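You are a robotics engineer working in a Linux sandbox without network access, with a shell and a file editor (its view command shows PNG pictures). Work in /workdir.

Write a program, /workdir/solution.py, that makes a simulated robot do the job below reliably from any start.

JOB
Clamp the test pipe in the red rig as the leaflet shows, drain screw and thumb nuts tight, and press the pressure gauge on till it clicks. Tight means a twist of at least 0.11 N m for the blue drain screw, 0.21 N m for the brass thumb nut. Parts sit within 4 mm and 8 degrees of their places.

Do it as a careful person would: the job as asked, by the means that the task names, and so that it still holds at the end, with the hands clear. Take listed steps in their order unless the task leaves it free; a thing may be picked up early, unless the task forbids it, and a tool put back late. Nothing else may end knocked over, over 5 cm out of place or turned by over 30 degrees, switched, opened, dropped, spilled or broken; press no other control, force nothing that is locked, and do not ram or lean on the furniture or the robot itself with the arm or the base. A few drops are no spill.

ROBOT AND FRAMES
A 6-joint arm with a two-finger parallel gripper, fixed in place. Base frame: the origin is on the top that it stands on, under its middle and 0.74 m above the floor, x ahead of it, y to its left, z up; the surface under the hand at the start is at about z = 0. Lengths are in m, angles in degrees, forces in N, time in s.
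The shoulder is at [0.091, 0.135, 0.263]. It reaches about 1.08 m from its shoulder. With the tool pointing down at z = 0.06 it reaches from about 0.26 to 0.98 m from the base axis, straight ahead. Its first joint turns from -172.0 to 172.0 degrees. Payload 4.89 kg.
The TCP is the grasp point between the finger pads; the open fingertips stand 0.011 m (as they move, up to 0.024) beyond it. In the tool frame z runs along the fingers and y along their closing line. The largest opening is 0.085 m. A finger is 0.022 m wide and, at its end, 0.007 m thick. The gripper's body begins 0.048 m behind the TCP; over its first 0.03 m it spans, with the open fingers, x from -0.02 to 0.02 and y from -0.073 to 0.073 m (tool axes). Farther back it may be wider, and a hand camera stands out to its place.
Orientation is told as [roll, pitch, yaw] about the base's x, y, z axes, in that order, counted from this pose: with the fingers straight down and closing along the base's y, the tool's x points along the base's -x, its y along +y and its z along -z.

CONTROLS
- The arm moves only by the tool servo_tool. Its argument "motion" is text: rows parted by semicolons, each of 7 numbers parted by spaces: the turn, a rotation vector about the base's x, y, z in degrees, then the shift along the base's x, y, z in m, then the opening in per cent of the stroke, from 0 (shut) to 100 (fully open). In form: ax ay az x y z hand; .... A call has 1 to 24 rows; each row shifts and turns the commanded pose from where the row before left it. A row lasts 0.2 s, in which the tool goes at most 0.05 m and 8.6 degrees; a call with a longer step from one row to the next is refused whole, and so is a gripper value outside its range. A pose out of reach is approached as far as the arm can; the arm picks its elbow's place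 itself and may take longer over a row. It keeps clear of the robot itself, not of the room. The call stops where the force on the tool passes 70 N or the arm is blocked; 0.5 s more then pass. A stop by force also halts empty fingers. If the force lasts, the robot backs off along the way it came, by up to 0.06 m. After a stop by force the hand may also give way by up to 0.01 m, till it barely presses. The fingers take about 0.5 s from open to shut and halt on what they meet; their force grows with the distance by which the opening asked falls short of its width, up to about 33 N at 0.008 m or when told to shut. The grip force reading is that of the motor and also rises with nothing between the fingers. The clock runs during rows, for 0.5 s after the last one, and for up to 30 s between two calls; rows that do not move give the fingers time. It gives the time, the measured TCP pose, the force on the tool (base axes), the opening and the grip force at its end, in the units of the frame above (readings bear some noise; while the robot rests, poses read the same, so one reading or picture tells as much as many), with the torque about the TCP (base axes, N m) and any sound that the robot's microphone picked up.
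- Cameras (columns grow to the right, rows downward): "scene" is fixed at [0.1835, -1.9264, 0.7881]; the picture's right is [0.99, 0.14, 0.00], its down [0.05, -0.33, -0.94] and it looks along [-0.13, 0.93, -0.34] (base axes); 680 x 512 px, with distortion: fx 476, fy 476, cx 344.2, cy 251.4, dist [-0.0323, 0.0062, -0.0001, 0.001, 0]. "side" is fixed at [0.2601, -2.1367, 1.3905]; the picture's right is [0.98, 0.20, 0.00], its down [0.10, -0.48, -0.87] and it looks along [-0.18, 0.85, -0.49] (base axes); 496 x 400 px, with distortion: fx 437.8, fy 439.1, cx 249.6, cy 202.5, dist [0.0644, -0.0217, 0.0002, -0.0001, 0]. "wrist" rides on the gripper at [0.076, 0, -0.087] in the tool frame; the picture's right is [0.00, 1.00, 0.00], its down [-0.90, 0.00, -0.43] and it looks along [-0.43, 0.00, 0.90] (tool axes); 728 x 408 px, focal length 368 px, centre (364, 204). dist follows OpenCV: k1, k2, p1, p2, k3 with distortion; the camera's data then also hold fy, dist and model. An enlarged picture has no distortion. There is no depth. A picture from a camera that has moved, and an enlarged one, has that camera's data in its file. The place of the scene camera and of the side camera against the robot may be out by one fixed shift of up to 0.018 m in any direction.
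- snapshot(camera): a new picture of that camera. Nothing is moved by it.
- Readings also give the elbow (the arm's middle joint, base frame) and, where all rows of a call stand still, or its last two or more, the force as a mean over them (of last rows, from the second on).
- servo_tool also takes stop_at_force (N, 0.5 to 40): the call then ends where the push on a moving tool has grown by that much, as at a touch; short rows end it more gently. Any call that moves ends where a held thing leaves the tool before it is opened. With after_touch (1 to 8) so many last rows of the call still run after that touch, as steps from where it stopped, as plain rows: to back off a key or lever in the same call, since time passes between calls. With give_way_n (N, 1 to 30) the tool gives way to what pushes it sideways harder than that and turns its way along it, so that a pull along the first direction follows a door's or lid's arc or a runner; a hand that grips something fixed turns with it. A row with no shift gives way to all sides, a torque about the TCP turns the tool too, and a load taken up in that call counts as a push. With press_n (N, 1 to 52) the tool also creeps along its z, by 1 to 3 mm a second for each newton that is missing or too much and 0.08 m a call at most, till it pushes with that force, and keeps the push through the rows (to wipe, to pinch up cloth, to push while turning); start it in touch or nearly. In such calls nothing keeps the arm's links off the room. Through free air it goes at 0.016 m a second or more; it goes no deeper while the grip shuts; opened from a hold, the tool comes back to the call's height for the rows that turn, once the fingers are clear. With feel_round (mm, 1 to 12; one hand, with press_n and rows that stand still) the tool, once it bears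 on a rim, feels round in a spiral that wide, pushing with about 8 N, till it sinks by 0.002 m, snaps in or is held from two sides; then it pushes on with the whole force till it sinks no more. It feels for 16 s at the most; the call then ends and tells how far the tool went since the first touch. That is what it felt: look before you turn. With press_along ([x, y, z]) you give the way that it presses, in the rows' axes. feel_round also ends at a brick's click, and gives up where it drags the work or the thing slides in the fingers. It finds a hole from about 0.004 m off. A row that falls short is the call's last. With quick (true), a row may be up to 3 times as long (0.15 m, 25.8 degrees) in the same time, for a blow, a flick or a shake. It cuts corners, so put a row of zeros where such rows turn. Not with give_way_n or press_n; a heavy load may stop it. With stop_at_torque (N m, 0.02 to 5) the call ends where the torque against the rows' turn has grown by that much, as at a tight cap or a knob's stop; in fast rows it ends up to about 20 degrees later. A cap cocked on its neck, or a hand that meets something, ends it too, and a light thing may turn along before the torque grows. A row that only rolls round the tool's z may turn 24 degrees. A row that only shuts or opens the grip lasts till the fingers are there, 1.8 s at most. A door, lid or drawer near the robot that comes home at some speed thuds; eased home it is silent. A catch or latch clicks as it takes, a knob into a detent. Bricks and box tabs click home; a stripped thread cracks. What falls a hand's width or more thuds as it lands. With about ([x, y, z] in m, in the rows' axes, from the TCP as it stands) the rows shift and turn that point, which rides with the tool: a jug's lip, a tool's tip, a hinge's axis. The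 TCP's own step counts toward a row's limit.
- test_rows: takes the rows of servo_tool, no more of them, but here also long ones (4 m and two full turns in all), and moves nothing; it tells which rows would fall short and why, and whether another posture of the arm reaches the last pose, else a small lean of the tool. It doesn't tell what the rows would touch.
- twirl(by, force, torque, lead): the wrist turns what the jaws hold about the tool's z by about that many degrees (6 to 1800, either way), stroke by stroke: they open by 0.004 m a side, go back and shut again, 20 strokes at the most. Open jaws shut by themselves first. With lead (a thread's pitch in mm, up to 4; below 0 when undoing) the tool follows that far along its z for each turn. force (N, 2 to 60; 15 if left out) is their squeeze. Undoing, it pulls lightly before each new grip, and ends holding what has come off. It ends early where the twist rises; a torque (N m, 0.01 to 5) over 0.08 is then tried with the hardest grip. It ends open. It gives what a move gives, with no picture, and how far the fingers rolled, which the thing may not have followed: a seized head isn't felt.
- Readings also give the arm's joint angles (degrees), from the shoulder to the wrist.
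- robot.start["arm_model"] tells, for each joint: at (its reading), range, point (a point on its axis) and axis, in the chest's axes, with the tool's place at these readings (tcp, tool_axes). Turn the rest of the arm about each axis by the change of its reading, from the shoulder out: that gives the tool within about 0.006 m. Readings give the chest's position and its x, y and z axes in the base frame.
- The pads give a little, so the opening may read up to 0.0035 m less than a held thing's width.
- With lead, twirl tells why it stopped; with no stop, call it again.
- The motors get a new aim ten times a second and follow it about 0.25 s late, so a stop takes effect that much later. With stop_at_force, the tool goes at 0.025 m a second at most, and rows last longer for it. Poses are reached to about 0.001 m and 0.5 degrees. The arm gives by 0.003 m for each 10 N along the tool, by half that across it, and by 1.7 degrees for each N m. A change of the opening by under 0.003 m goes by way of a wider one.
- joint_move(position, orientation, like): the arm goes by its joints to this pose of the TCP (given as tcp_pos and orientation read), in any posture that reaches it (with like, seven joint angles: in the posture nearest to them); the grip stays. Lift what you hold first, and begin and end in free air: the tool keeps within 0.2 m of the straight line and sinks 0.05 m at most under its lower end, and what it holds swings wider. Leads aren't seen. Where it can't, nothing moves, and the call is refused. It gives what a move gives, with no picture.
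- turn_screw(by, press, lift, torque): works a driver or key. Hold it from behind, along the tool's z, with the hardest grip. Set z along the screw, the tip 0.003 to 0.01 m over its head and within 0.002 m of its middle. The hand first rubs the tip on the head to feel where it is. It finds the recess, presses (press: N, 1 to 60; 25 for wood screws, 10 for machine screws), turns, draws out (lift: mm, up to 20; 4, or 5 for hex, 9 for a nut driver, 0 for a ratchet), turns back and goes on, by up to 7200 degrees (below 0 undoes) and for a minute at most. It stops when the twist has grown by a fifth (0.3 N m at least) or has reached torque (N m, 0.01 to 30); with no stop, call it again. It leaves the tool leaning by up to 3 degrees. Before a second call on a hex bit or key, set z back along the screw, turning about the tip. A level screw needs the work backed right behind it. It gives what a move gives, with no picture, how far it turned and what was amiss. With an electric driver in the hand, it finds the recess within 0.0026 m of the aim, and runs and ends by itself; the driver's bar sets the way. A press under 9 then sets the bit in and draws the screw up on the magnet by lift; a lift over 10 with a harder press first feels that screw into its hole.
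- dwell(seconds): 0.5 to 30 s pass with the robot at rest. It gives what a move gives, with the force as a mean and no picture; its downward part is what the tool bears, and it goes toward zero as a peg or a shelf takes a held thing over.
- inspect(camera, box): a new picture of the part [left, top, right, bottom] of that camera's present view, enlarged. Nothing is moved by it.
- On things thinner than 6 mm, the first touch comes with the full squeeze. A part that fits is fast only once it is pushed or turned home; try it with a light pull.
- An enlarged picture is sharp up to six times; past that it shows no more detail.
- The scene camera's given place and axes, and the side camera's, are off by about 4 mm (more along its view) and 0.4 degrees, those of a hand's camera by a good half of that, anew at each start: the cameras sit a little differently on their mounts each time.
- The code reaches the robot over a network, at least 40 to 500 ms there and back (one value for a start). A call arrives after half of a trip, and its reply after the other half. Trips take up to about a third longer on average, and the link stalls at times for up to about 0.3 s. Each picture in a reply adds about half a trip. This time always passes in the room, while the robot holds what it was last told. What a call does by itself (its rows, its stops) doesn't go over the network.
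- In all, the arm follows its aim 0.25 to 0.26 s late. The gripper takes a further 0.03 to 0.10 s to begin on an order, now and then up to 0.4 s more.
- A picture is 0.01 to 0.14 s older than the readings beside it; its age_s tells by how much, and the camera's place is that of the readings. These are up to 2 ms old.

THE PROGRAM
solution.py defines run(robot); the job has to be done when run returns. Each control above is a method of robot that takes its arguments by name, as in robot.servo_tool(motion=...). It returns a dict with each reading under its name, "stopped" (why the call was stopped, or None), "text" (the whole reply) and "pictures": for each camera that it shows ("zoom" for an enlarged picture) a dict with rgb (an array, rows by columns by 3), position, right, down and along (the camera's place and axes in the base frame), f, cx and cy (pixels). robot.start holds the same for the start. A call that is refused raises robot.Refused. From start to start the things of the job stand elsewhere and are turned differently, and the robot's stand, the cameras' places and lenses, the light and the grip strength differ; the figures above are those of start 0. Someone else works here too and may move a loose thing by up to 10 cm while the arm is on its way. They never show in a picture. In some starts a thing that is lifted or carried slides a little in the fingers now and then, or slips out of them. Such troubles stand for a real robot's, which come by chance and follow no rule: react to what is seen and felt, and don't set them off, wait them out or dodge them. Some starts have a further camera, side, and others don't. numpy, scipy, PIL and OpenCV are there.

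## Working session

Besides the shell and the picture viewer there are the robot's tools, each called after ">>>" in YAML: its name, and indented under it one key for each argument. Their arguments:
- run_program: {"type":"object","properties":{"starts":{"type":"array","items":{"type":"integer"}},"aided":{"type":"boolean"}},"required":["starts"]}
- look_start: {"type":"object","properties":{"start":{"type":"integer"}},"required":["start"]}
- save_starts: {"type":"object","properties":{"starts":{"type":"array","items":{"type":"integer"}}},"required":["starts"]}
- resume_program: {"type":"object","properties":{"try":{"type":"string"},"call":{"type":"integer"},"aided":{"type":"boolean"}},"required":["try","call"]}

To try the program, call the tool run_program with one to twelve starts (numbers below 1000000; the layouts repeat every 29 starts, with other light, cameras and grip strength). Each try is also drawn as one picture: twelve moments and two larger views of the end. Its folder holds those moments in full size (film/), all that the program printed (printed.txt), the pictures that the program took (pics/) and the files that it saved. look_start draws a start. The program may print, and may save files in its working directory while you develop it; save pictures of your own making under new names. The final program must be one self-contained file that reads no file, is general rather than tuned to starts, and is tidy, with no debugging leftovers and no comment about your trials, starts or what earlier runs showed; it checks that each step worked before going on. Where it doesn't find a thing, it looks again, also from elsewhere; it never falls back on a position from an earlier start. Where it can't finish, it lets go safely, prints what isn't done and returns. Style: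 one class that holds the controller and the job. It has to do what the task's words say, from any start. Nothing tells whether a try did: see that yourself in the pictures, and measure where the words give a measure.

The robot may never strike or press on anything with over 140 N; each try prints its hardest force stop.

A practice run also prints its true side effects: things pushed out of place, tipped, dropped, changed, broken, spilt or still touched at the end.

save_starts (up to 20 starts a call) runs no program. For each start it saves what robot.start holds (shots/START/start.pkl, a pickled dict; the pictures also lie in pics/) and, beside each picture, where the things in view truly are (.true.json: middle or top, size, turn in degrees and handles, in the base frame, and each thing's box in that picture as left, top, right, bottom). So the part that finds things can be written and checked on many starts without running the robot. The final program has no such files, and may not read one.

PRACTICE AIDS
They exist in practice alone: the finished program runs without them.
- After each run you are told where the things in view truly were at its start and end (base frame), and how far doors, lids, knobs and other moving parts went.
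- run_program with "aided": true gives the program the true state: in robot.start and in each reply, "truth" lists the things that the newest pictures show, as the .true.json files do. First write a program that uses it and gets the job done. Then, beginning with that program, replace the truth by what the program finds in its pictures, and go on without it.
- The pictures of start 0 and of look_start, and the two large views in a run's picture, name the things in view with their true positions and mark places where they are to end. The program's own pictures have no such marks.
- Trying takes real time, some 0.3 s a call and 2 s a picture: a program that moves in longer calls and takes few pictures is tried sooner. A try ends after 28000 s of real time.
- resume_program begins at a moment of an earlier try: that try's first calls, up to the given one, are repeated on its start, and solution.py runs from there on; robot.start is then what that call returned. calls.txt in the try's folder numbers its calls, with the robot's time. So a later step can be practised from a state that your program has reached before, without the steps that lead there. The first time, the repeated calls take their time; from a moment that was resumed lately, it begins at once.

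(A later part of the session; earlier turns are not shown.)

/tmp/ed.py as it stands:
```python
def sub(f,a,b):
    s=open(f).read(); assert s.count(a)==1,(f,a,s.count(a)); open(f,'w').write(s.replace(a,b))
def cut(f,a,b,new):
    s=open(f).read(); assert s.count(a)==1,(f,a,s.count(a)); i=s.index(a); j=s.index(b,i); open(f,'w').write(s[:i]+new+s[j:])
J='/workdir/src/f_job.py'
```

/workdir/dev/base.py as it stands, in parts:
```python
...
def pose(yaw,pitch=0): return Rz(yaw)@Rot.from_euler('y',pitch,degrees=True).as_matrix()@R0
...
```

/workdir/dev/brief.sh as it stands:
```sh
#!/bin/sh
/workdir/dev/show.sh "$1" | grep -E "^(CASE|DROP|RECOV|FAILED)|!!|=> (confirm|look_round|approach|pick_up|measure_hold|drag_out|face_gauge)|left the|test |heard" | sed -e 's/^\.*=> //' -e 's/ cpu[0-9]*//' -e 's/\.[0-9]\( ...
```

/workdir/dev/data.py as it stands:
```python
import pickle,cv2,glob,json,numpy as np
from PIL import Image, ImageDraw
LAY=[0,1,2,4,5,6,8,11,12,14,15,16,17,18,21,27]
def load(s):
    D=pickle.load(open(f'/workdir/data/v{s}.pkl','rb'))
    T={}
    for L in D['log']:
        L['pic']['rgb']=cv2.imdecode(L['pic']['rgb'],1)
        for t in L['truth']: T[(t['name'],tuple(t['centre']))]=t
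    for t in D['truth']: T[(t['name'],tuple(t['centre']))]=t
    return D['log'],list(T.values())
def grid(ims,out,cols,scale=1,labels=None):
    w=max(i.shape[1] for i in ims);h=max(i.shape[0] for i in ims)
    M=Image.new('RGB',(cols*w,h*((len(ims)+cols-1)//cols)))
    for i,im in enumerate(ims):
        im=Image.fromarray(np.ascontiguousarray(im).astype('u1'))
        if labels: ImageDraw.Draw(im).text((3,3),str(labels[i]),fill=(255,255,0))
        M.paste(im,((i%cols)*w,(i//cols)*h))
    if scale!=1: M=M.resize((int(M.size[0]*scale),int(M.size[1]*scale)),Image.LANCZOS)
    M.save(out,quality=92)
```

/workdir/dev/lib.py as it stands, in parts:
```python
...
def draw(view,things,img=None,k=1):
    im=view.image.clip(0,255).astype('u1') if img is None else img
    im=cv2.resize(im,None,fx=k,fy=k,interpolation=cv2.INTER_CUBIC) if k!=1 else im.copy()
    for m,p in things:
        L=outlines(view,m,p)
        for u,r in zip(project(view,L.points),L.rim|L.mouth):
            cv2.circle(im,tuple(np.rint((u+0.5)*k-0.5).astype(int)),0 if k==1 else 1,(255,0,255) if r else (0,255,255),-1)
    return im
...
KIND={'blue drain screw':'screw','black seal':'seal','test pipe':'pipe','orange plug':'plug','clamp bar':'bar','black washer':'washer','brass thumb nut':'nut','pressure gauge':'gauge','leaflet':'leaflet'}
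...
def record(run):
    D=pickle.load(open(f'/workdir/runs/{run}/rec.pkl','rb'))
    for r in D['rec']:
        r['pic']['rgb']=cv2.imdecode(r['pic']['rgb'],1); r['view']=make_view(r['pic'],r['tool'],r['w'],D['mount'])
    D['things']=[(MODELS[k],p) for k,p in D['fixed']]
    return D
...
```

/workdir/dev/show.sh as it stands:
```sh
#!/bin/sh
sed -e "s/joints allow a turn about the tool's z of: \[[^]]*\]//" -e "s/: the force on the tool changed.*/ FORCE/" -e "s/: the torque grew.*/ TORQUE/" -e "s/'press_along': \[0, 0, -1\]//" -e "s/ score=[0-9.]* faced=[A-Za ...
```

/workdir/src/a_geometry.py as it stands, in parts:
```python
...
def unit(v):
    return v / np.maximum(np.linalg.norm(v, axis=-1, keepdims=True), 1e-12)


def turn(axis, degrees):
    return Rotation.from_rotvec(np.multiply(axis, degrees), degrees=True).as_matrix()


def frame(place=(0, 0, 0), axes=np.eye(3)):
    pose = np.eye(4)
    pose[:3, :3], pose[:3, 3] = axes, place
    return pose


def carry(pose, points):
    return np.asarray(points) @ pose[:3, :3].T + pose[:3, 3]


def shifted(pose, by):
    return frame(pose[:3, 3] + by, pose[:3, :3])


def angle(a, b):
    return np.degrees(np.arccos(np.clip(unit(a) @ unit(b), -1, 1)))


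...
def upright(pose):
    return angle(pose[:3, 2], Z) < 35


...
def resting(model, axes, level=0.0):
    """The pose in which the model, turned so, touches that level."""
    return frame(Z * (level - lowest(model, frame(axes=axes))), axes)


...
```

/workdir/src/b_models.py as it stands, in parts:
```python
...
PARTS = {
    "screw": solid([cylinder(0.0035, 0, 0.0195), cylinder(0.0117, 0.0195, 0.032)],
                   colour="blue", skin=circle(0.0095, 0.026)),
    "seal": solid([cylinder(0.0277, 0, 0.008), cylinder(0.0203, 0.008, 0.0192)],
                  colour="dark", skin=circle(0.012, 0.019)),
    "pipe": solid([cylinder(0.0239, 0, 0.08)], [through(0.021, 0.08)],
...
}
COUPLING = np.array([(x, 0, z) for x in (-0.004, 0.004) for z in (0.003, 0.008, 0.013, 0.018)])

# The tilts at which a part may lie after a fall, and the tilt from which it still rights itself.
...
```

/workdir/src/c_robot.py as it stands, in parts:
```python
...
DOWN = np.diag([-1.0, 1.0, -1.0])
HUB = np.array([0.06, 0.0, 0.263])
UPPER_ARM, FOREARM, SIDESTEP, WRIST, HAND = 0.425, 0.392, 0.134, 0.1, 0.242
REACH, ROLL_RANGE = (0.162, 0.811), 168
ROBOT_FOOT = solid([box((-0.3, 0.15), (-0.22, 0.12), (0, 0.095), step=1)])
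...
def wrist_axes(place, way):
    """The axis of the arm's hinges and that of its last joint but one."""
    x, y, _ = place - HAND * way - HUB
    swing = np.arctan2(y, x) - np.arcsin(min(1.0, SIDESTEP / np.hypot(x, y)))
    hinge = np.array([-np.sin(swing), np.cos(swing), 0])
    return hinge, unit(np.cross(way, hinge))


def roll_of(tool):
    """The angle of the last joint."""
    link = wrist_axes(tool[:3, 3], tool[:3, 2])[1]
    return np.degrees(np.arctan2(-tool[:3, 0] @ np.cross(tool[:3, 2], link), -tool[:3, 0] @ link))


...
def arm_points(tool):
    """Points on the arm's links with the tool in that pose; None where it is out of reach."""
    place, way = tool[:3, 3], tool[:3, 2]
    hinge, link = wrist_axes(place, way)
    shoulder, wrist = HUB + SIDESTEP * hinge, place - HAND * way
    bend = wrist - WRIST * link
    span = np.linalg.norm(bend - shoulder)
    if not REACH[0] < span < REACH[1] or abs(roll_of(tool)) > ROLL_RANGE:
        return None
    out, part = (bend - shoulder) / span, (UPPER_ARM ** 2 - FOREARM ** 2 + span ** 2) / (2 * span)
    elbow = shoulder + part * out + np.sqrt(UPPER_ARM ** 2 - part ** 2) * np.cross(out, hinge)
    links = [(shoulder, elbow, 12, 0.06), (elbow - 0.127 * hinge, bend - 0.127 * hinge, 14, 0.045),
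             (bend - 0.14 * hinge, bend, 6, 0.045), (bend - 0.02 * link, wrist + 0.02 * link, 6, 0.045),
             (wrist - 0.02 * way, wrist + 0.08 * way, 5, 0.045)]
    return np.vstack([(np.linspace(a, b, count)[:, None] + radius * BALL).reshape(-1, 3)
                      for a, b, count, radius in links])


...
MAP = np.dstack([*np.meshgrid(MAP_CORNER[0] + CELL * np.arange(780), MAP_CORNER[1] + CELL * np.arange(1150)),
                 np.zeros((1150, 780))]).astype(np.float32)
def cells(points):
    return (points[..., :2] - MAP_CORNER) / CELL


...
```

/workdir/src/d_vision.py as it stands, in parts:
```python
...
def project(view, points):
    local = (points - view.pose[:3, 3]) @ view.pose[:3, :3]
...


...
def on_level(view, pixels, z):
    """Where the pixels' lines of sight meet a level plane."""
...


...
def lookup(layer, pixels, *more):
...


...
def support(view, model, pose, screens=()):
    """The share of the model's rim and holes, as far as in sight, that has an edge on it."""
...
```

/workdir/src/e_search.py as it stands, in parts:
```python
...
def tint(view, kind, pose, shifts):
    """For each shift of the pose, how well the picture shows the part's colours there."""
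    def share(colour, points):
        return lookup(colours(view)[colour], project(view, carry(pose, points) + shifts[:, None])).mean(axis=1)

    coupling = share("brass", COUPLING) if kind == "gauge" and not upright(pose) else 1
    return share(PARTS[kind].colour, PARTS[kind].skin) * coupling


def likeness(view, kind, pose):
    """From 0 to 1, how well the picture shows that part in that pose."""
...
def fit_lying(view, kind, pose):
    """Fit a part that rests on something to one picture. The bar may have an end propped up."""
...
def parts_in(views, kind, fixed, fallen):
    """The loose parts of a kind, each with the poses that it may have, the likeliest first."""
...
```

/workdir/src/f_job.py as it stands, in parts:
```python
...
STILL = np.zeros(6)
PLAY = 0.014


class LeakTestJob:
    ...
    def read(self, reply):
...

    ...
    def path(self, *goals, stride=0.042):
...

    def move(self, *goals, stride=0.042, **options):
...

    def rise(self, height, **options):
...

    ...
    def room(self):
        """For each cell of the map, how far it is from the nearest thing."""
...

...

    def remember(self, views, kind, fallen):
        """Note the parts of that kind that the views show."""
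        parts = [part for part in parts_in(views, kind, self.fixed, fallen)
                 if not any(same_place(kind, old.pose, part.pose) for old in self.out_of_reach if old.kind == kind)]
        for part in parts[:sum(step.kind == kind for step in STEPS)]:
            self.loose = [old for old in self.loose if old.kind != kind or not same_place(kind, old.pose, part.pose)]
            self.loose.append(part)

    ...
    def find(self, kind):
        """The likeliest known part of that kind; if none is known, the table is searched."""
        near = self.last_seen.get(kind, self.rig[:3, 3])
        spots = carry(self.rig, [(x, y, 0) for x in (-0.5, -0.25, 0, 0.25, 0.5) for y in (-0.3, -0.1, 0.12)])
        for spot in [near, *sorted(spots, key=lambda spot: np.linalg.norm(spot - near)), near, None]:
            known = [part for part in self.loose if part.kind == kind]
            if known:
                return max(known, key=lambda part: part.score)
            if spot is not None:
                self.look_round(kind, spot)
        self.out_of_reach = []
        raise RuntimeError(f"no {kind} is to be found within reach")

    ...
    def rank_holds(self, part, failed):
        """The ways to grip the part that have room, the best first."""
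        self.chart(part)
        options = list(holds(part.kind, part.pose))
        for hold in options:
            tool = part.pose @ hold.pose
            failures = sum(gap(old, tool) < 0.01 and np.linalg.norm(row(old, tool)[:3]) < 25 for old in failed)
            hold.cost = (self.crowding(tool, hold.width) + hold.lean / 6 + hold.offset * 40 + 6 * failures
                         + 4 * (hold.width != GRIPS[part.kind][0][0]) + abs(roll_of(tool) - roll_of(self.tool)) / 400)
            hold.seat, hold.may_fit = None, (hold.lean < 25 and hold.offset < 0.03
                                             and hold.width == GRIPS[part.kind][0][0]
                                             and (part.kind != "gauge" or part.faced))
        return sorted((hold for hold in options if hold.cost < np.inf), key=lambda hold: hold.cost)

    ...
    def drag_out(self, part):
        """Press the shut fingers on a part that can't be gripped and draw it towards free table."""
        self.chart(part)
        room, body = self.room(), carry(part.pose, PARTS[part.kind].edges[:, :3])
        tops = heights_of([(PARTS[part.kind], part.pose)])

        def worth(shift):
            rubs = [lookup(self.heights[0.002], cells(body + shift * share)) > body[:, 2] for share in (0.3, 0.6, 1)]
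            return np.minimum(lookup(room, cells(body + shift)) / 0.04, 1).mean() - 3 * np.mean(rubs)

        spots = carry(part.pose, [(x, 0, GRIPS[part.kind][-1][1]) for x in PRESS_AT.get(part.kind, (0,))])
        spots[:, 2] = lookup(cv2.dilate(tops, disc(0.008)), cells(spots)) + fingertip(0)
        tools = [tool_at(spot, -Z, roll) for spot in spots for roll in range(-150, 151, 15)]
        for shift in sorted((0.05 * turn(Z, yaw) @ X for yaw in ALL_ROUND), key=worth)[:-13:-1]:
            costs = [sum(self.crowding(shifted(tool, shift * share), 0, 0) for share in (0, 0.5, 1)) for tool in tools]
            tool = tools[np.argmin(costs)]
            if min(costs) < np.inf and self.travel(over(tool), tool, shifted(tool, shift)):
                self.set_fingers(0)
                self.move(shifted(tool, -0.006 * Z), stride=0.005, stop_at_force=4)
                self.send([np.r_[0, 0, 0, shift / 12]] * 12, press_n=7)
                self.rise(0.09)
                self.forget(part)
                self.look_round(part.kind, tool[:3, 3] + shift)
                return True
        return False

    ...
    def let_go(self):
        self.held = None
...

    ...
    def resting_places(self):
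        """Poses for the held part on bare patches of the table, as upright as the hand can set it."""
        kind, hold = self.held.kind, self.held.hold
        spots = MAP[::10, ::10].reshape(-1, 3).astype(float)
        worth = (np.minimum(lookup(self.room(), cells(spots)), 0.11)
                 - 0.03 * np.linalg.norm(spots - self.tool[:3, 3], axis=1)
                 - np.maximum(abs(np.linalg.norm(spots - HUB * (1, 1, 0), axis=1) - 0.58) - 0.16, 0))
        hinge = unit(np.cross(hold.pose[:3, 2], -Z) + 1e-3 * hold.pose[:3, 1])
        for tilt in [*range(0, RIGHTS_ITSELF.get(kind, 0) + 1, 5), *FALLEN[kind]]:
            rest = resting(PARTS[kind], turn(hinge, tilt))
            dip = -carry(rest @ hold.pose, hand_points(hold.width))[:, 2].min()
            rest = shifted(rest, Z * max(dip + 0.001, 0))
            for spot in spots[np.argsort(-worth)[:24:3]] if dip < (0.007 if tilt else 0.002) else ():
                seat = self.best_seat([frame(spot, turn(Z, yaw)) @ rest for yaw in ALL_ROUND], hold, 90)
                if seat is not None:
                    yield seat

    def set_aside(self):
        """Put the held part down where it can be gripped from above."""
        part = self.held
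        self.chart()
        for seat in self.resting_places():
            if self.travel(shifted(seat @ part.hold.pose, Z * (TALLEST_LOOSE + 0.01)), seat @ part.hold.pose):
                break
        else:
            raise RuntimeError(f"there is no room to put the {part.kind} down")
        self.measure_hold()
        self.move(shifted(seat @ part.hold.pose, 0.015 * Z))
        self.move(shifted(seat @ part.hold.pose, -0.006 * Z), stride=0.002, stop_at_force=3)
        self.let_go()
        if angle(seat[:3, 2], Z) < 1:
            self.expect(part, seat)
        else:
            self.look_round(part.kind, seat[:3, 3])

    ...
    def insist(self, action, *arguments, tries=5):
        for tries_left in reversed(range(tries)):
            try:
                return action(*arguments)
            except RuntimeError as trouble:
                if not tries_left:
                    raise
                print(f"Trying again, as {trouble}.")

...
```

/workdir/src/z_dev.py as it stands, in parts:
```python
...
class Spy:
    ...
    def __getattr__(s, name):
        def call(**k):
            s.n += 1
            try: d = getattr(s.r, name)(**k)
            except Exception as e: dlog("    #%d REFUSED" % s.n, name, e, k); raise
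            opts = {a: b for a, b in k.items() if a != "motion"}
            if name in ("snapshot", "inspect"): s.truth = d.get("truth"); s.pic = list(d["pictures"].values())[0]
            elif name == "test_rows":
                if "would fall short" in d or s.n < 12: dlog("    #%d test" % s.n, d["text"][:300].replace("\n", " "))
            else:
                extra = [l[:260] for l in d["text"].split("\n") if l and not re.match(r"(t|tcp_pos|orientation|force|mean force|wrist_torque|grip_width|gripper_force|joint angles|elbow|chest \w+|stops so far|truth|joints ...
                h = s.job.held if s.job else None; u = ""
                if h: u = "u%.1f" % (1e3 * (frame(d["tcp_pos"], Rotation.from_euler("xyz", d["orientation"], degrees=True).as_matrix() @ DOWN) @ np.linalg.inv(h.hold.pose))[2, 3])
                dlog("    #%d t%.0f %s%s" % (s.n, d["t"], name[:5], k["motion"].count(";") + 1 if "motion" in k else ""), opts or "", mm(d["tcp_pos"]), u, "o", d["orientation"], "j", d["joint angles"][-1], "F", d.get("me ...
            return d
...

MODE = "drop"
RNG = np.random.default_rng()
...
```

```bash
cd /workdir; for s in 2 11 21 18 6 22; do echo "== $s"; dev/show.sh runs/023_start$s/log.txt | grep -v "test would" | awk '/^\.*drag_out/{h=$0;n=0} /press_n: 7/{print h; print prev; print; w=1} w&&/=> look_round/{print; w=0} {prev=$0}' | sed -e 's/ o \[[^]]*\] j [-0-9.]*//' -e 's/ T \[[^]]*\]//' -e 's/(the readings.*//' -e 's/\.[0-9]\([ )]\)/\1/g' | cut -c1-150 | head -20; done
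```

```text
== 2
drag_out {bar (483 -384 9)y127 t16.5}
 #29 t80 servo18 {stop_at_force: 4} (523 -440 38) F [-0 -0 1.3] w0 g27
 #30 t83 servo12 {press_n: 7} (555 -478 36) F [-1 2 7.0] w0 g27
.=> look_round None {bar (512 -420 7)y127 t4.5}[4 4] TRUE [((513 -421 7) -53 5)] cpu24
.drag_out {screw (457 -373 2)y68 t52.5}
 #1649 t1143 servo16 {stop_at_force: 4} (465 -355 54) F [-1 -0 1.3] w0 g25 stopped in row 16 FORCE
 #1650 t1146 servo12 {press_n: 7} (422 -329 40) F [0 -1 0.1] w0 g22
..=> look_round None {screw (443 -378 11)y114 t90.0}[90 66 176] TRUE [((437 -363 12) 23 90)] cpu124
.drag_out {screw (443 -378 11)y114 t90.0}
 #1662 t1172 servo17 {stop_at_force: 4} (433 -354 48) F [-0 0 1.3] w0 g25 stopped in row 17 FORCE
 #1663 t1175 servo12 {press_n: 7} (402 -317 48) F [1 -1 7.9] w0 g25
..=> look_round None {screw (412 -340 11)y104 t90.0}[90 72 66 91] TRUE [((406 -325 12) 23 90)] cpu126
.drag_out {screw (412 -340 11)y104 t90.0}
 #1675 t1199 servo17 {stop_at_force: 4} (402 -316 48) F [-0 0 0.4] w0 g28 stopped in row 17 FORCE
 #1676 t1202 servo12 {press_n: 7} (434 -354 48) F [-1 1 7.4] w0 g25
..=> look_round None {screw (443 -376 11)y107 t90.0}[90 66 74 180] TRUE [((437 -362 12) 23 90)] cpu128
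.drag_out {screw (443 -376 11)y107 t90.0}
 #1688 t1228 servo17 {stop_at_force: 4} (433 -353 48) F [-0 -0 0.7] w0 g25 stopped in row 17 FORCE
 #1689 t1231 servo12 {press_n: 7} (402 -315 48) F [1 -2 7.5] w0 g25
..=> look_round None {screw (412 -339 11)y109 t90.0}[90 66 73 90] TRUE [((406 -324 12) 23 90)] cpu131
== 11
drag_out {bar (561 -382 6)y150 t5.1}
 #29 t85 servo19 {stop_at_force: 4} (618 -418 37) F [0 -0 0.8] w0 g20 stopped in row 19 FORCE
 #30 t88 servo12 {press_n: 7} (664 -434 35) F [-1 0 6.5] w0 g15
.=> look_round None {bar (603 -397 1)y150 t0.9}[1] TRUE [((604 -398 0) -30 0)] cpu24
drag_out {screw (200 -590 0)y180 t0.0}
 #689 t668 servo16 {stop_at_force: 4} (200 -589 56) F [-0 0 0.7] w0 g15 stopped in row 16 FORCE
 #690 t671 servo12 {press_n: 7} (249 -597 40) F [0 0 0.6] w0 g19
.=> look_round None {screw (199 -581 3)y4 t66.0}[66 177 0] TRUE [((214 -581 10) 54 65)] cpu94
drag_out {washer (580 -573 0)y-0 t0.0}
 #739 t777 servo20 {stop_at_force: 4} (580 -574 31) F [-0 -0 0.7] w0 g15 stopped in row 20 FORCE
 #740 t780 servo12 {press_n: 7} (535 -558 32) F [3 0 7.2] w0 g15
.=> look_round None {washer (539 -559 0)y-1 t0.0}[0] {kind=washer (408 -577 0)y-0 t0 score=0.669 faced=False}[0] TRUE [((408 -578 0) 43 0) ((539 -560 
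== 21
drag_out {bar (650 -614 7)y129 t6.2}
 #29 t74 servo17 {stop_at_force: 4} (628 -590 43) F [-0 -0 -0.7] w0 g35 stopped in row 17 FORCE
 #30 t77 servo12 {press_n: 7} (674 -606 43) F [-3 2 7.7] w0 g34
.=> look_round None {bar (695 -632 7)y129 t5.9}[6] TRUE [((697 -632 7) -51 6)] cpu21
.drag_out {pipe (-270 142 15)y1 t1.2}
 #380 t373 servo16 {stop_at_force: 4} (-270 141 113) F [-0 0 1.0] w0 g36
 #381 t376 servo12 {press_n: 7} (-272 150 108) F [3 -2 2.9] w0 g0 stopped in row 9: the force on the tool passed its limit at 78 N 
..=> look_round None TRUE [((102 -272 24) -89 90)] cpu69
drag_out {screw (180 -414 11)y53 t90.0}
 #958 t1003 servo17 {stop_at_force: 4} (193 -393 48) F [0 0 1.2] w0 g32 stopped in row 17 FORCE
 #959 t1006 servo12 {press_n: 7} (242 -401 35) F [0 0 -0.3] w0 g31
.=> look_round None {screw (192 -412 11)y-95 t90.0}[90 66] TRUE [((202 -398 12) -33 90)] cpu149
drag_out {washer (369 -213 0)y-0 t0.0}
 #1411 t1526 servo21 {stop_at_force: 4} (369 -213 31) F [-0 0 1.6] w0 g35 stopped in row 21 FORCE
 #1412 t1528 servo12 {press_n: 7} (381 -223 32) F [-0 -0 1.6] w0 g34 stopped in row 5: the force on the tool passed its limit at 70 N 
.=> look_round None {washer (372 -215 0)y0 t0.0}[0] {kind=washer (424 -186 11)y46 t82 score=0.327 faced=False}[83 84] TRUE [((373 -215 0) 165 0)] cpu2
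.drag_out {gauge (505 -519 10)y-30 t90.0}
 #1467 t1629 servo18 {stop_at_force: 4} (480 -564 47) F [-0 -0 0.4] w0 g34 stopped in row 18 FORCE
 #1468 t1632 servo12 {press_n: 7} (512 -602 47) F [-1 2 5.3] w0 g34
..=> look_round None {gauge (526 -549 13)y-24 t92.2}[92] TRUE [((513 -584 12) 149 90)] cpu211
== 18
drag_out {bar (512 -364 11)y135 t0.8}
 #29 t81 servo17 {stop_at_force: 4} (488 -340 47) F [-0 0 0.4] w0 g34 stopped in row 17 FORCE
 #30 t84 servo12 {press_n: 7} (504 -386 47) F [-1 4 7.8] w0 g32
.=> look_round None {bar (517 -378 12)y135 t0.2}[0] TRUE [((517 -378 12) -45 0)] cpu20
drag_out {pipe (435 -53 0)y2 t0.0}
 #94 t212 servo16 {stop_at_force: 4} (436 -53 97) F [-0 1 -0.3] w0 g31
 #95 t215 servo12 {press_n: 7} (389 -71 76) F [0 -0 4.9] w0 g31
.=> look_round None {pipe (428 -57 24)y25 t90.0}[90] TRUE [((391 -73 24) 115 90)] cpu29
== 6
drag_out {bar (526 -430 7)y33 t13.0}
 #29 t76 servo18 {stop_at_force: 4} (556 -412 44) F [0 0 1.8] w0 g18 stopped in row 18 FORCE
 #30 t78 servo12 {press_n: 7} (602 -429 37) F [-2 0 6.8] w0 g18
.=> look_round None {bar (560 -446 2)y29 t3.0}[3] TRUE [((560 -446 2) 29 3)] cpu22
== 22
drag_out {bar (713 -430 0)y49 t0.6}
 #28 t79 servo20 {stop_at_force: 4} (668 -482 35) F [-1 0 0.9] w0 g28 stopped in row 20 FORCE
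 #29 t82 servo12 {press_n: 7} (717 -492 35) F [-2 -0 7.4] w0 g28
.=> look_round None {bar (754 -437 0)y55 t0.7}[1] TRUE [((756 -437 0) 55 0)] cpu26
drag_out {pipe (223 -310 24)y8 t90.0}
 #75 t169 servo16 {stop_at_force: 4} (283 -300 71) F [-0 -0 0.4] w0 g28 stopped in row 16 FORCE
 #76 t172 servo12 {press_n: 7} (321 -332 68) F [0 -0 0.4] w0 g30
.=> look_round None {pipe (321 -308 24)y178 t90.0}[90] TRUE [((282 -315 24) 99 90)] cpu36
drag_out {screw (340 -570 0)y-170 t0.0}
 #320 t401 servo16 {stop_at_force: 4} (339 -571 56) F [0 0 0.5] w0 g31 stopped in row 16 FORCE
 #321 t404 servo12 {press_n: 7} (388 -578 36) F [-0 0 -0.8] w0 g31
.=> look_round None {screw (329 -583 11)y-64 t90.0}[90 66] TRUE [((346 -587 13) -110 90)] cpu54
drag_out {washer (594 -123 0)y-1 t0.0}
 #367 t491 servo20 {stop_at_force: 4} (595 -121 31) F [1 0 1.0] w0 g28 stopped in row 20 FORCE
 #368 t494 servo12 {press_n: 7} (641 -138 31) F [-2 0 8.0] w0 g27
.=> look_round None {washer (635 -138 0)y-1 t0.0}[0] {kind=washer (844 -213 0)y-0 t0 score=0.581 faced=False}[0 90] TRUE [((844 -214 0) -25 0) ((636 -
```

View /workdir/runs/023_start21/film.png

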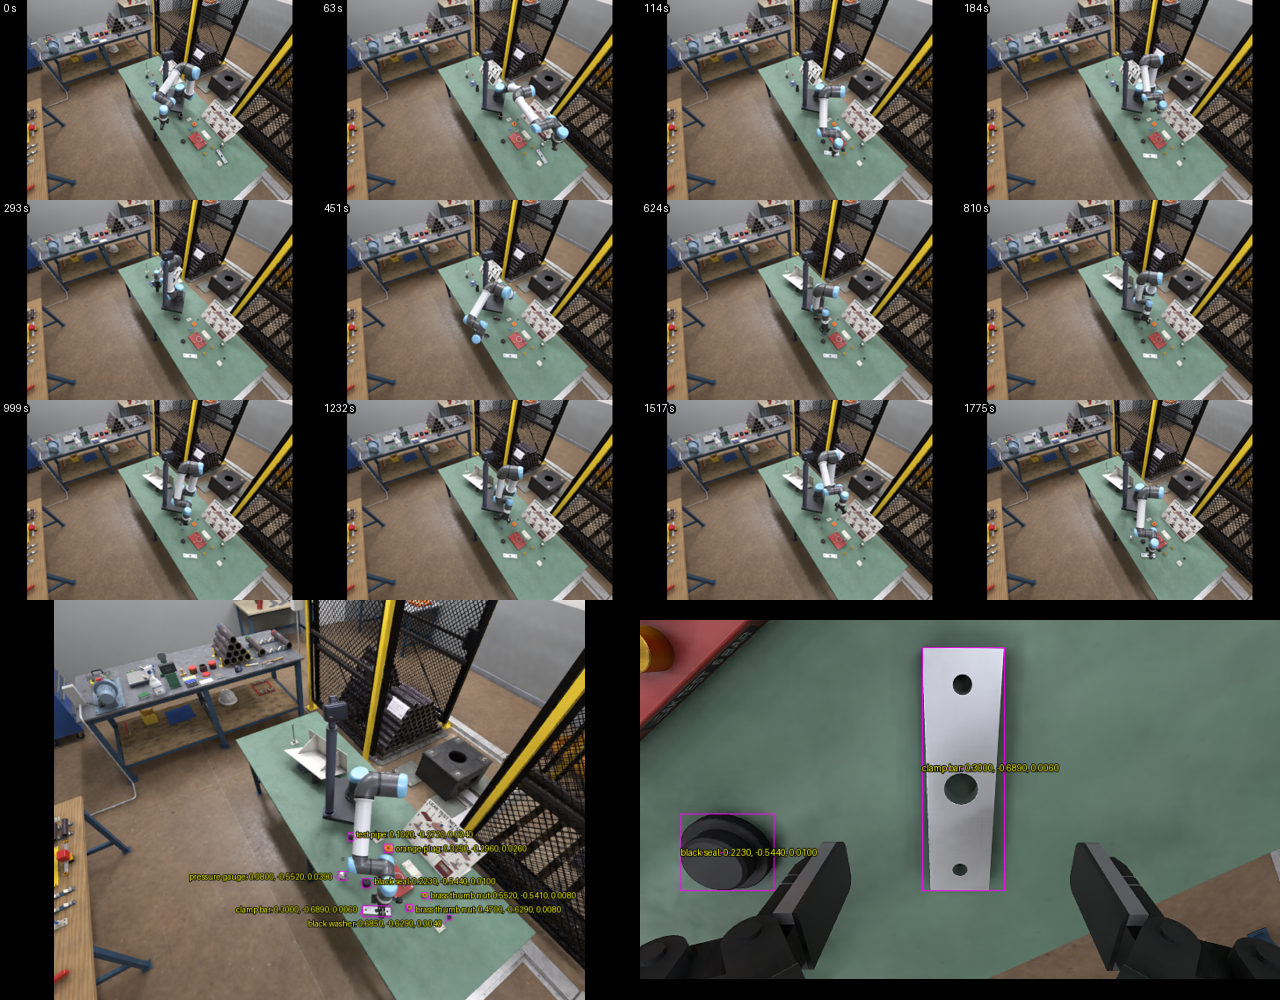

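```bash
cd /workdir; export OMP_NUM_THREADS=1 OPENBLAS_NUM_THREADS=1; cat > dev/t17.py <<'E'
from lib import *
import json,re
D=record('022_start2'); v=D['rec'][6]['view']
for z in (0.03,0.06,0.09): print(z,on_level(v,[(132,124),(372,136),(104,178)],z))
for p,o in [((83.8,-383.1,98.1),[0.2,0.2,-99.1]),((62,-417.9,105.3),[0.2,33,-110]),((-126.7,-479.5,266.3),[-9.9,67,-123.9]),((46.8,-474.5,219.3),[-0.9,30.6,-112.6]),((62,-309,69),[0,0,-110]),((158.3,-314.5,210.3),[-3.0,35.3,-86.9]),((144,-248,69),[0,10,-90])]:
    t=frame(np.array(p)/1e3,Rotation.from_euler('xyz',o,degrees=True).as_matrix()@DOWN)
    h,l=wrist_axes(t[:3,3],t[:3,2]); w=t[:3,3]-HAND*t[:3,2]; b=w-WRIST*l
    print(p,'swing %.0f'%np.degrees(np.arctan2(-h[0],h[1])),'w1',(b-0.127*h).round(3),'bend',b.round(3),'wrist',w.round(3))
# extents of the layouts
P=[];B=[]
for f in sorted(glob.glob('runs/02*_start*/rec.pkl')):
    D=pickle.load(open(f,'rb'))
    if D['rig'] is None: continue
    T=[t['centre'] for r in D['rec'][:9] for t in r['truth'] or [] if t['name']!='leaflet']
    P.append(carry(np.linalg.inv(D['rig']),T)); B+=[np.degrees(np.arctan2(c[1],c[0]-0.06)) for c in T]
P=np.vstack(P); print(P.min(0),P.max(0),min(B),max(B))
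E
python3 dev/t17.py; ls shots | wc -l; python3 - <<'E'
import pickle,glob,numpy as np
for s in (0,2,17,21):
    try: d=pickle.load(open(f'/workdir/shots/{s}/start.pkl','rb'))
    except Exception as e: print(e); continue
    print(s,{k:np.round(v['position'],2).tolist() for k,v in d['pictures'].items()},d['joint angles'])
E
```

```text
0.03 [[-0.1205 -0.1469  0.03  ]
 [ 0.154  -0.2077  0.03  ]
 [-0.1635 -0.2037  0.03  ]]
0.06 [[-0.1032 -0.1563  0.06  ]
 [ 0.1522 -0.2129  0.06  ]
 [-0.1432 -0.2092  0.06  ]]
0.09 [[-0.086  -0.1657  0.09  ]
 [ 0.1505 -0.2181  0.09  ]
 [-0.1229 -0.2146  0.09  ]]
(83.8, -383.1, 98.1) swing -107 w1 [-0.009 -0.251  0.34 ] bend [ 0.112 -0.288  0.34 ] wrist [ 0.083 -0.384  0.34 ]
(62, -417.9, 105.3) swing -109 w1 [-0.077 -0.421  0.363] bend [ 0.043 -0.462  0.363] wrist [ 0.016 -0.541  0.308]
(-126.7, -479.5, 266.3) swing -122 w1 [-0.301 -0.584  0.452] bend [-0.194 -0.652  0.452] wrist [-0.215 -0.685  0.359]
(46.8, -474.5, 219.3) swing -109 w1 [-0.09  -0.468  0.478] bend [ 0.03  -0.508  0.478] wrist [ 0.003 -0.59   0.428]
(62, -309, 69) swing -115 w1 [-0.01  -0.164  0.311] bend [ 0.105 -0.219  0.311] wrist [ 0.062 -0.309  0.311]
(158.3, -314.5, 210.3) swing -92 w1 [ 0.054 -0.367  0.465] bend [ 0.181 -0.371  0.465] wrist [ 0.178 -0.453  0.408]
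(144, -248, 69) swing -100 w1 [ 0.036 -0.171  0.324] bend [ 0.161 -0.193  0.324] wrist [ 0.144 -0.29   0.307]
[-0.3735 -0.2524  0.004 ] [0.4186 0.2405 0.043 ] -89.62915870917195 69.46614524387444
29
0 {'scene': [0.18, -1.93, 0.79], 'wrist': [0.37, 0.05, 0.49], 'side': [0.26, -2.14, 1.39]} [-12.9, -17.9, 0.0, 111.2, 93.3, 90.0, -12.9]
2 {'scene': [-0.16, -1.39, 0.93], 'wrist': [0.5, -0.03, 0.5], 'side': [0.54, -1.01, 0.89]} [-18.0, 1.4, 0.0, 93.5, 94.9, 90.0, -18.0]
17 {'scene': [0.62, 0.35, 0.59], 'wrist': [0.22, -0.5, 0.46], 'side': [1.62, 0.48, 0.65]} [-78.6, 6.8, 0.0, 92.9, 99.6, 90.0, -78.6]
21 {'scene': [0.14, -1.19, 1.56], 'wrist': [-0.09, -0.56, 0.41], 'side': [0.51, -1.36, 0.88]} [-111.2, 10.0, 0.0, 97.0, 107.1, 90.0, -111.2]
```

```bash
cd /workdir; for s in 2 21; do echo "== $s"; dev/brief.sh runs/023_start$s/log.txt 400 | grep -v "test " | awk '/^CASE screw/{p=1;n=0;print;next} /^CASE/{p=0} p&&n++<26' | sed -e 's/ {(.*)y[-0-9]* t[.0-9]* / /' -e 's/ was ([^)]*)//' -e 's/ None//' -e 's/width=0.025//' | cut -c1-130; done
```

```text
== 2
CASE screw drop
hold  lean=0.000 cost=0.042} direct
confirm True {screw (311 -306 0)y0 t0.0} TRUE [((311 -307 0) 20 0)]
hold  lean=0.000 cost=0.003} direct
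pick_up True
DROP screw
 #1592 t1035 heard: thud
look_round {screw (483 -371 3)y142 t66.0}[66 90 180 180] TRUE [((458 -362 12) -158 54)]
hold  lean=36.000 cost=39.876} aside
confirm True {screw (481 -373 3)y137 t66.0} TRUE [((458 -362 12) -158 54)]
hold  lean=28.000 cost=38.683} aside
pick_up False
hold  lean=28.000 cost=39.116} aside
confirm True {screw (480 -372 3)y136 t66.0} TRUE [((461 -362 12) -159 54)]
hold  lean=27.999 cost=39.296} aside
pick_up False
hold  lean=55.999 cost=42.596} aside
look_round {screw (457 -373 2)y70 t52.5}[52 176 0 180] TRUE [((462 -362 12) -159 54)]
confirm False {screw (480 -372 3)y136 t66.0} TRUE [((462 -362 12) -159 54)]
hold  lean=14.455 cost=36.338} direct
confirm True {screw (458 -373 2)y70 t52.5} TRUE [((462 -362 12) -159 54)]
hold  lean=22.454 cost=36.722} direct
pick_up False
hold  lean=22.454 cost=37.170} direct
confirm True {screw (457 -373 2)y69 t52.5} TRUE [((462 -362 12) -159 54)]
hold  lean=22.453 cost=36.529} direct
pick_up False
CASE screw drag
look_round {screw (530 -470 11)y27 t90.0}[90 66 70 180] TRUE [((520 -457 12) 34 90)]
drag_out True
hold  lean=90.000 cost=18.013} aside
confirm True {screw (529 -470 11)y96 t90.0} TRUE [((520 -457 12) 34 90)]
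hold  lean=90.000 cost=18.003} aside
pick_up True
measure_hold in tool (-26 0 16) tilt 89 base (60 -430 97)y70 t64 TRUE [((65 -416 105) 10 65)]
look_round TRUE [((65 -416 57) 12 66)]
look_round TRUE [((65 -416 57) 12 66)]
look_round TRUE [((65 -416 57) 12 66)]
look_round TRUE [((65 -416 57) 12 66)]
look_round TRUE [((65 -416 57) 12 66)]
look_round TRUE [((65 -416 57) 12 66)]
look_round TRUE [((65 -416 57) 12 66)]
look_round TRUE [((65 -416 57) 12 66)]
look_round TRUE [((65 -416 57) 12 66)]
look_round TRUE [((65 -416 57) 12 66)]
look_round TRUE [((65 -416 57) 12 66)]
look_round TRUE [((65 -416 57) 12 66)]
look_round TRUE [((65 -416 57) 12 66)]
look_round TRUE [((65 -416 57) 12 66)]
look_round TRUE [((65 -416 57) 12 66)]
look_round TRUE [((65 -416 57) 12 66)]
look_round TRUE [((65 -416 57) 12 66)]
look_round TRUE [((65 -416 57) 12 66)]
.!! fetch RuntimeError(no screw is to be found within reach)
== 21
CASE screw drop
hold  lean=0.000 cost=0.009} direct
confirm True {screw (279 -381 0)y-1 t0.0} TRUE [((280 -381 0) -145 0)]
hold  lean=0.000 cost=0.000} direct
pick_up True
DROP screw
 #592 t604 heard: thud
look_round {screw (227 -488 11)y102 t90.0}[90 66] TRUE [((225 -472 13) 15 90)]
hold  lean=59.998 cost=10.037} aside
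confirm True {screw (228 -488 12)y100 t87.1} TRUE [((225 -472 13) 15 90)]
hold  lean=57.136 cost=9.525} aside
pick_up True
measure_hold in tool (-19 -0 32) tilt 57 base (180 -408 98)y89 t65 TRUE [((180 -394 105) -48 69)]
look_round {screw (178 -412 3)y93 t66.0}[66 90 180 0] TRUE [((178 -396 10) -61 65)]
hold  lean=35.996 cost=6.309} aside
confirm True {screw (178 -412 3)y93 t66.0} TRUE [((178 -396 10) -61 65)]
hold  lean=35.991 cost=6.299} aside
pick_up True
measure_hold in tool (-15 -0 37) tilt 36 base (179 -410 97)y80 t66 TRUE [((182 -395 104) -73 66)]
look_round {screw (181 -408 3)y80 t66.0}[66 85] TRUE [((184 -393 10) -75 65)]
hold  lean=35.995 cost=6.037} aside
confirm True {screw (181 -408 3)y80 t66.0} TRUE [((184 -393 10) -75 65)]
hold  lean=35.990 cost=5.999} aside
pick_up True
measure_hold in tool (-15 -0 37) tilt 36 base (179 -408 98)y79 t65 TRUE [((182 -393 105) -79 65)]
look_round {screw (180 -412 3)y81 t66.0}[66 180 86] TRUE [((183 -397 10) -75 65)]
hold  lean=35.996 cost=6.034} aside
CASE screw drag
look_round {screw (180 -414 11)y53 t90.0}[90 66] TRUE [((190 -400 13) -33 90)]
look_round {screw (192 -412 11)y-95 t90.0}[90 66] TRUE [((202 -398 12) -33 90)]
drag_out True
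hold  lean=52.000 cost=8.776} aside
confirm True {screw (192 -413 11)y59 t90.0} TRUE [((202 -398 12) -33 90)]
hold  lean=51.997 cost=8.671} aside
pick_up True
measure_hold in tool (-17 -0 32) tilt 51 base (180 -410 99)y90 t65 TRUE [((180 -394 106) 32 67)]
look_round {screw (178 -409 3)y90 t66.0}[66 84 180] TRUE [((179 -394 10) 31 66)]
hold  lean=35.996 cost=6.302} aside
confirm True {screw (179 -410 3)y92 t66.0} TRUE [((179 -394 10) 31 66)]
hold  lean=35.991 cost=6.305} aside
pick_up True
measure_hold in tool (-14 -0 38) tilt 35 base (180 -409 98)y80 t65 TRUE [((183 -394 105) 22 66)]
look_round {screw (178 -410 3)y80 t66.0}[66 90 180] TRUE [((182 -395 10) 21 66)]
hold  lean=35.995 cost=6.035} aside
confirm True {screw (179 -411 3)y83 t66.0} TRUE [((182 -395 10) 21 66)]
hold  lean=35.992 cost=6.007} aside
pick_up True
measure_hold in tool (-15 -0 37) tilt 35 base (179 -410 97)y80 t65 TRUE [((182 -395 105) 20 66)]
look_round {screw (179 -409 3)y79 t66.0}[66 90 180] TRUE [((183 -394 10) 21 66)]
hold  lean=35.996 cost=6.040} aside
confirm True {screw (180 -410 3)y83 t66.0} TRUE [((183 -394 10) 21 66)]
hold  lean=35.995 cost=6.011} aside
pick_up True
measure_hold in tool (-16 -0 38) tilt 36 base (179 -410 99)y80 t66 TRUE [((182 -394 106) 20 66)]
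```

```bash
cd /workdir; dev/brief.sh runs/023_start2/log.txt 400 | grep -v "test " | awk '/^CASE gauge/{p=1;n=0;print;next} /^CASE/{p=0} p&&n++<26' | sed -e 's/ {(.*)y[-0-9]* t[.0-9]* / /' -e 's/ was ([^)]*)//' -e 's/ None//' | cut -c1-150;  dev/show.sh runs/023_start2/log.txt | grep -v "test w" | grep -B9 -m1 "gauge has left" | cut -c1-200; dev/brief.sh runs/023_start21/log.txt 400 | grep -v "test " | awk '/^CASE gauge/{p=1;n=0;print;next} /^CASE/{p=0} p&&n++<26' | sed -e 's/ {(.*)y[-0-9]* t[.0-9]* / /' -e 's/ was ([^)]*)//' -e 's/ None//' | cut -c1-150 | tail -22
```

```text
CASE gauge drop
face_gauge {gauge (293 -538 0)y-157 t0.0}
hold width=0.024 lean=0.000 cost=0.199} direct
confirm True {gauge (293 -537 0)y-156 t0.0} TRUE [((294 -538 0) -156 0)]
hold width=0.024 lean=0.000 cost=0.002} direct
pick_up True
DROP gauge
 #2044 t1773 heard: thud
look_round TRUE [((100 -633 12) -84 90)]
look_round TRUE [((100 -633 12) -84 90)]
look_round {gauge (61 -636 10)y95 t90.0}[90] TRUE [((100 -633 12) -84 90)]
hold width=0.050 lean=29.995 cost=33.845} aside
confirm True {gauge (62 -636 10)y96 t90.0} TRUE [((100 -633 12) -84 90)]
hold width=0.050 lean=29.999 cost=33.492} aside
pick_up True
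measure_hold in tool (19 -0 58) tilt -30 base (59 -430 95)y-30 t0 TRUE [((61 -429 94) 150 0)]
..!! set_aside RuntimeError(the gauge has left the fingers)
.!! fetch RuntimeError(the gauge has left the fingers)
FAILED gauge the gauge has left the fingers
 #2078 t1840 heard: crash thud thud thud thud
.=> pick_up True cpu245
.set_aside
 #2073 t1832 servo24 (76.3 -472.9 155.2) u100.2 o [-27.5 -21.7 -84.6] j -7.6 F [-0.3 0.8 -1.6] T [0.02 0.01 0.0] w49.9 g35
 #2074 t1834 servo8 (66.1 -420.1 155.5) u95.5 o [0.0 -30.0 -120.0] j 15.2 F [-0.23 -0.16 -0.85] T [0.03 -0.03 -0.01] w49.9 g34
..measure_hold
 #2075 look 138 measure_hold
..=> measure_hold None in tool (19.2 -0.0 58.2) tilt -30.7 was (19.6 0.0 57.9) base (59.9 -430.9 95.4)y-30 t0.7 TRUE [((61.0 -429.0 94.5) 150.0 0)] cpu245
 #2076 t1836 servo2 (67.3 -419.1 84.8) u25.2 o [0.1 -31.8 -120.1] j 15.5 F [2.1 -0.3 24.6] T [-0.04 0.02 -0.03] w50.2 g33
 #2077 t1838 servo16 {stop_at_force: 3} (66.2 -418.4 73.2) u13.3 o [0.0 -30.9 -120.1] j 15.3 F [-0.8 0.5 0.8] T [0.03 0.0 0.01] w28.3 g1 stopped in row 5 FORCE
..!! set_aside RuntimeError(the gauge has left the fingers)
hold width=0.024 lean=0.000 cost=0.199} direct
confirm True {gauge (649 -503 0)y150 t0.0} TRUE [((649 -503 0) 150 0)]
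hold width=0.024 lean=0.000 cost=0.001} direct
pick_up True
DROP gauge
 #1456 t1603 heard: thud
look_round {gauge (505 -519 10)y-30 t90.0}[90] TRUE [((487 -553 12) 149 90)]
approach NONE
look_round {gauge (526 -549 13)y-24 t92.2}[92] TRUE [((513 -584 12) 149 90)]
drag_out True
hold width=0.050 lean=40.213 cost=11.063} aside
confirm True {gauge (527 -548 13)y-26 t92.2} TRUE [((513 -584 12) 149 90)]
hold width=0.050 lean=40.218 cost=11.006} aside
pick_up True
measure_hold in tool (28 -0 54) tilt -41 base (79 -552 93)y-20 t1 TRUE [((81 -552 94) 159 5)]
face_gauge {gauge (80 -550 0)y160 t0.0}
hold width=0.024 lean=0.000 cost=0.213} direct
confirm True {gauge (84 -552 0)y159 t0.0} TRUE [((84 -552 0) 159 0)]
hold width=0.024 lean=0.000 cost=0.005} direct
pick_up True
RECOVERED gauge
measure_hold in tool (1 0 63) tilt 0 base (79 -549 95)y-10 t0 TRUE [((80 -549 95) -10 1)]
```

```bash
cd /workdir; export OMP_NUM_THREADS=1 OPENBLAS_NUM_THREADS=1; python3 - <<'E'
exec(open('/tmp/ed.py').read())
C='src/c_robot.py'; B='src/b_models.py'; S='src/e_search.py'
sub(C,'REACH, ROLL_RANGE = (0.162, 0.811), 168','REACH, SWING_RANGE, ROLL_RANGE = (0.162, 0.811), 102, 168')
sub(C,'''    if not REACH[0] < span < REACH[1] or abs(roll_of(tool)) > ROLL_RANGE:''','''    if not REACH[0] < span < REACH[1] or angle(hinge, Y) > SWING_RANGE or abs(roll_of(tool)) > ROLL_RANGE:''')
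sub(B,'''COUPLING = np.array([(x, 0, z) for x in (-0.004, 0.004) for z in (0.003, 0.008, 0.013, 0.018)])
''','''# The heights between which a part's axis is of brass: that shows which way it lies.
BRASS_END = {"screw": (0.003, 0.014), "plug": (0.028, 0.046), "gauge": (0.003, 0.018)}
''')
sub(S,'''    coupling = share("brass", COUPLING) if kind == "gauge" and not upright(pose) else 1
    return share(PARTS[kind].colour, PARTS[kind].skin) * coupling
''','''    shares = share(PARTS[kind].colour, PARTS[kind].skin)
    if kind in BRASS_END and not upright(pose):
        shares *= share("brass", np.outer(np.linspace(*BRASS_END[kind], 6), Z))
    return shares
''')
sub(J,'''        parts = [part for part in parts_in(views, kind, self.fixed, fallen)
                 if not any(''','''        parts = [part for part in parts_in(views, kind, self.fixed, fallen) if self.at_work_place(part.pose[:3, 3])
                 and not any(''')
sub(J,'''    def remember(self''','''    def at_work_place(self, spots):
        """Which spots belong to this job: round the rig, before the leaflet and the robot."""
        x, y, _ = carry(np.linalg.inv(self.rig), spots).T
        return (abs(x) < 0.58) & (abs(y + 0.03) < 0.38) & (spots[..., 0] > 0) & (np.linalg.norm(spots, axis=-1) > 0.2)

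    def remember(self''')
sub(J,'''        for spot in [near, *sorted(spots, key''','''        for spot in [near, *sorted(spots[self.at_work_place(spots)], key''')
sub(J,'''(hold.lean < 25 and hold.offset < 0.03
''','''(upright(part.pose) and hold.lean < 25 and hold.offset < 0.03
''')
sub(J,'''] * 12, press_n=7)''','''] * 12, press_n=7, give_way_n=10)''')
cut(J,'''        spots = MAP[::10, ::10]''','''        hinge = unit(''','''        spots = MAP[::10, ::10].reshape(-1, 3).astype(float)
        spots = spots[self.at_work_place(spots) & (spots[:, 0] > 0.25)]
        worth = (np.minimum(lookup(self.room(), cells(spots)), 0.1)
                 - 0.03 * np.linalg.norm(spots - self.tool[:3, 3], axis=1)
                 - np.maximum(abs(np.linalg.norm(spots - HUB * (1, 1, 0), axis=1) - 0.58) - 0.14, 0))
''')
sub(J,'''        self.move(shifted(seat @ part.hold.pose, 0.015 * Z))
        self.move(shifted(seat @ part.hold.pose, -0.006 * Z), stride=0.002, stop_at_force=3)
        self.let_go()
''','''        goal = seat @ part.hold.pose
        if not self.move(shifted(goal, 0.012 * Z), stride=0.005, stop_at_force=5):
            self.bare &= np.linalg.norm(MAP - seat[:3, 3], axis=2) > 0.06
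            self.rise(0.07)
            raise RuntimeError(f"something lies where the {part.kind} was to stand")
        self.move(shifted(goal, -0.006 * Z), stride=0.002, stop_at_force=3)
        self.let_go()
''')
sub(J,'''                if not tries_left:
                    raise''','''                if not tries_left or self.reply["t"] > PATIENCE:
                    raise''')
sub(J,'PLAY = 0.014\n','PLAY, PATIENCE = 0.014, 3000\n')
Z='src/z_dev.py'
sub(Z,'''            s.n += 1
''','''            s.n += 1
            if s.job and (s.job.reply["t"] > 1900 or s.n > 1500): raise SystemError("dev limit")
''')
sub(Z,'MODE = "drop"','MODE = "job"')
E
grep -n "def upright" -A2 src/a_geometry.py
cat > dev/t20.py <<'E'
from lib import *
import os
# fallen-part search on all recorded pairs of look_round views
for run in sys.argv[1:]:
    if not os.path.exists(f'runs/{run}/rec.pkl'): continue
    D=record(run); R=D['rec']; done=[]
    for i in range(9,len(R)-1):
        if R[i]['tag']!='look_at' or R[i+1]['tag']!='look_at' or not R[i]['truth']: continue
        for t in R[i]['truth']:
            k=KIND[t['name']]
            if k in('screw','plug','pipe') and t['tilt']>35 and all(np.linalg.norm(np.subtract(t['centre'],c))>0.01 for c in done):
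                V=[R[i]['view'],R[i+1]['view']]
                if not all(np.linalg.norm(project(v,np.array(t['centre']))-v.centre)<130 for v in V): continue
                done.append(t['centre']); F=parts_in(V,k,D['things'][:2],True)
                o=''
                for f in F[:2]:
                    c=carry(f.pose,(PARTS[k].corners.min(0)+PARTS[k].corners.max(0))/2)
                    o+=' [%.2f e%.0f t%.0f]'%(f.score,1e3*np.linalg.norm(c-t['centre']),angle(f.pose[:3,2],Z))
                print(run,i,k,t['tilt'],o,flush=True)
E
(python3 dev/t20.py 023_start2 023_start11 023_start21 023_start22 022_start18 022_start17 > /tmp/a.txt 2>&1 & python3 dev/t20.py 023_start18 023_start6 021_start0 021_start9 021_start7 021_start13 022_start6 > /tmp/b.txt 2>&1; wait); cat /tmp/a.txt /tmp/b.txt | sed 's/_start/_/' | paste - - | cut -c1-200
```

```text
51:def upright(pose):
52-    return angle(pose[:3, 2], Z) < 35
53-
023_2 20 pipe 90  [0.58 e0 t90]	023_2 62 screw 54  [0.26 e1 t57]
023_2 72 screw 90  [0.34 e1 t90]	023_2 74 screw 90  [0.29 e1 t90]
023_2 84 screw 65 	023_2 86 screw 66  [0.32 e14 t0]
023_2 88 screw 90  [0.42 e1 t90]	023_2 90 screw 90  [0.46 e1 t90]
023_2 94 screw 66 	023_11 45 screw 65  [0.35 e1 t66]
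023_11 49 screw 65  [0.42 e0 t66]	023_21 14 pipe 90  [0.44 e1 t90]
Traceback (most recent call last):	  File "/workdir/dev/t20.py", line 10, in <module>
KeyError: 'black drive pulley'	023_18 18 pipe 90  [0.44 e1 t90]
023_18 31 screw 90  [0.49 e1 t90]	023_18 35 screw 90  [0.50 e1 t90]
023_6 15 pipe 90  [0.48 e1 t90]	023_6 15 screw 180  [0.57 e2 t180]
023_6 22 screw 90  [0.49 e2 t90]	023_6 26 screw 90  [0.57 e2 t90]
021_0 10 screw 180  [0.46 e2 t180]	021_0 15 screw 180  [0.50 e2 t180]
021_0 21 screw 90  [0.43 e1 t90]	021_0 62 pipe 90  [0.55 e1 t90]
021_9 35 screw 92  [0.37 e3 t90]	021_9 39 screw 65  [0.37 e1 t66]
021_7 66 screw 180  [0.41 e1 t180]	021_7 70 screw 90  [0.34 e1 t90]
021_7 74 screw 65  [0.33 e11 t4]	021_13 40 pipe 90  [0.53 e1 t90]
021_13 62 screw 65  [0.37 e2 t63]	022_6 16 pipe 90  [0.46 e1 t90]
```

```bash
cd /workdir; export OMP_NUM_THREADS=1 OPENBLAS_NUM_THREADS=1; cat > dev/t17.py <<'E'
from lib import *
from PIL import Image
ims=[]
for run,idx in (('023_start2',(84,86,88,92)),('021_start7',(74,76)),('023_start6',(22,24))):
    D=record(run)
    for i in idx:
        r=D['rec'][i]; t=[t for t in r['truth'] if t['name']=='blue drain screw'][0]; v=r['view']
        c=project(v,np.array(t['centre'])); best=None
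        for yaw in (t['yaw']+90,t['yaw']-90):
            rest=resting(PARTS['screw'],turn(Z,yaw)@turn(Y,t['tilt'])); p=shifted(rest,(np.array(t['centre'])-carry(rest,0.016*Z))*(1,1,0))
            p=fit_lying(v,'screw',p); L=likeness(v,'screw',p)
            if best is None or L>best[0]: best=(L,p)
        L,p=best; print(run,i,r['tag'],t['tilt'],'like %.2f sup %.2f tint %.2f'%(L,support(v,PARTS['screw'],p),tint(v,'screw',p,np.zeros((1,3)))[0]))
        im=draw(v,[(PARTS['screw'],p)],k=4); u,w=(4*c).astype(int)
        ims.append(np.pad(im,((200,200),(200,200),(0,0)))[w+50:w+350,u+50:u+350])
Image.fromarray(np.vstack([np.hstack(ims[:4]),np.hstack(ims[4:8])])).save('view/a.png')
E
python3 dev/t17.py
```

```text
023_start2 84 look_at 65 like 0.04 sup 0.11 tint 0.50
023_start2 86 look_at 66 like 0.06 sup 0.13 tint 0.56
023_start2 88 look_at 90 like 0.47 sup 0.59 tint 0.83
023_start2 92 confirm 90 like 0.63 sup 0.78 tint 0.83
021_start7 74 look_at 65 like 0.00 sup 0.13 tint 0.00
021_start7 76 confirm 65 like 0.07 sup 0.23 tint 0.39
023_start6 22 look_at 90 like 0.60 sup 0.62 tint 1.00
023_start6 24 confirm 90 like 0.65 sup 0.67 tint 1.00
```

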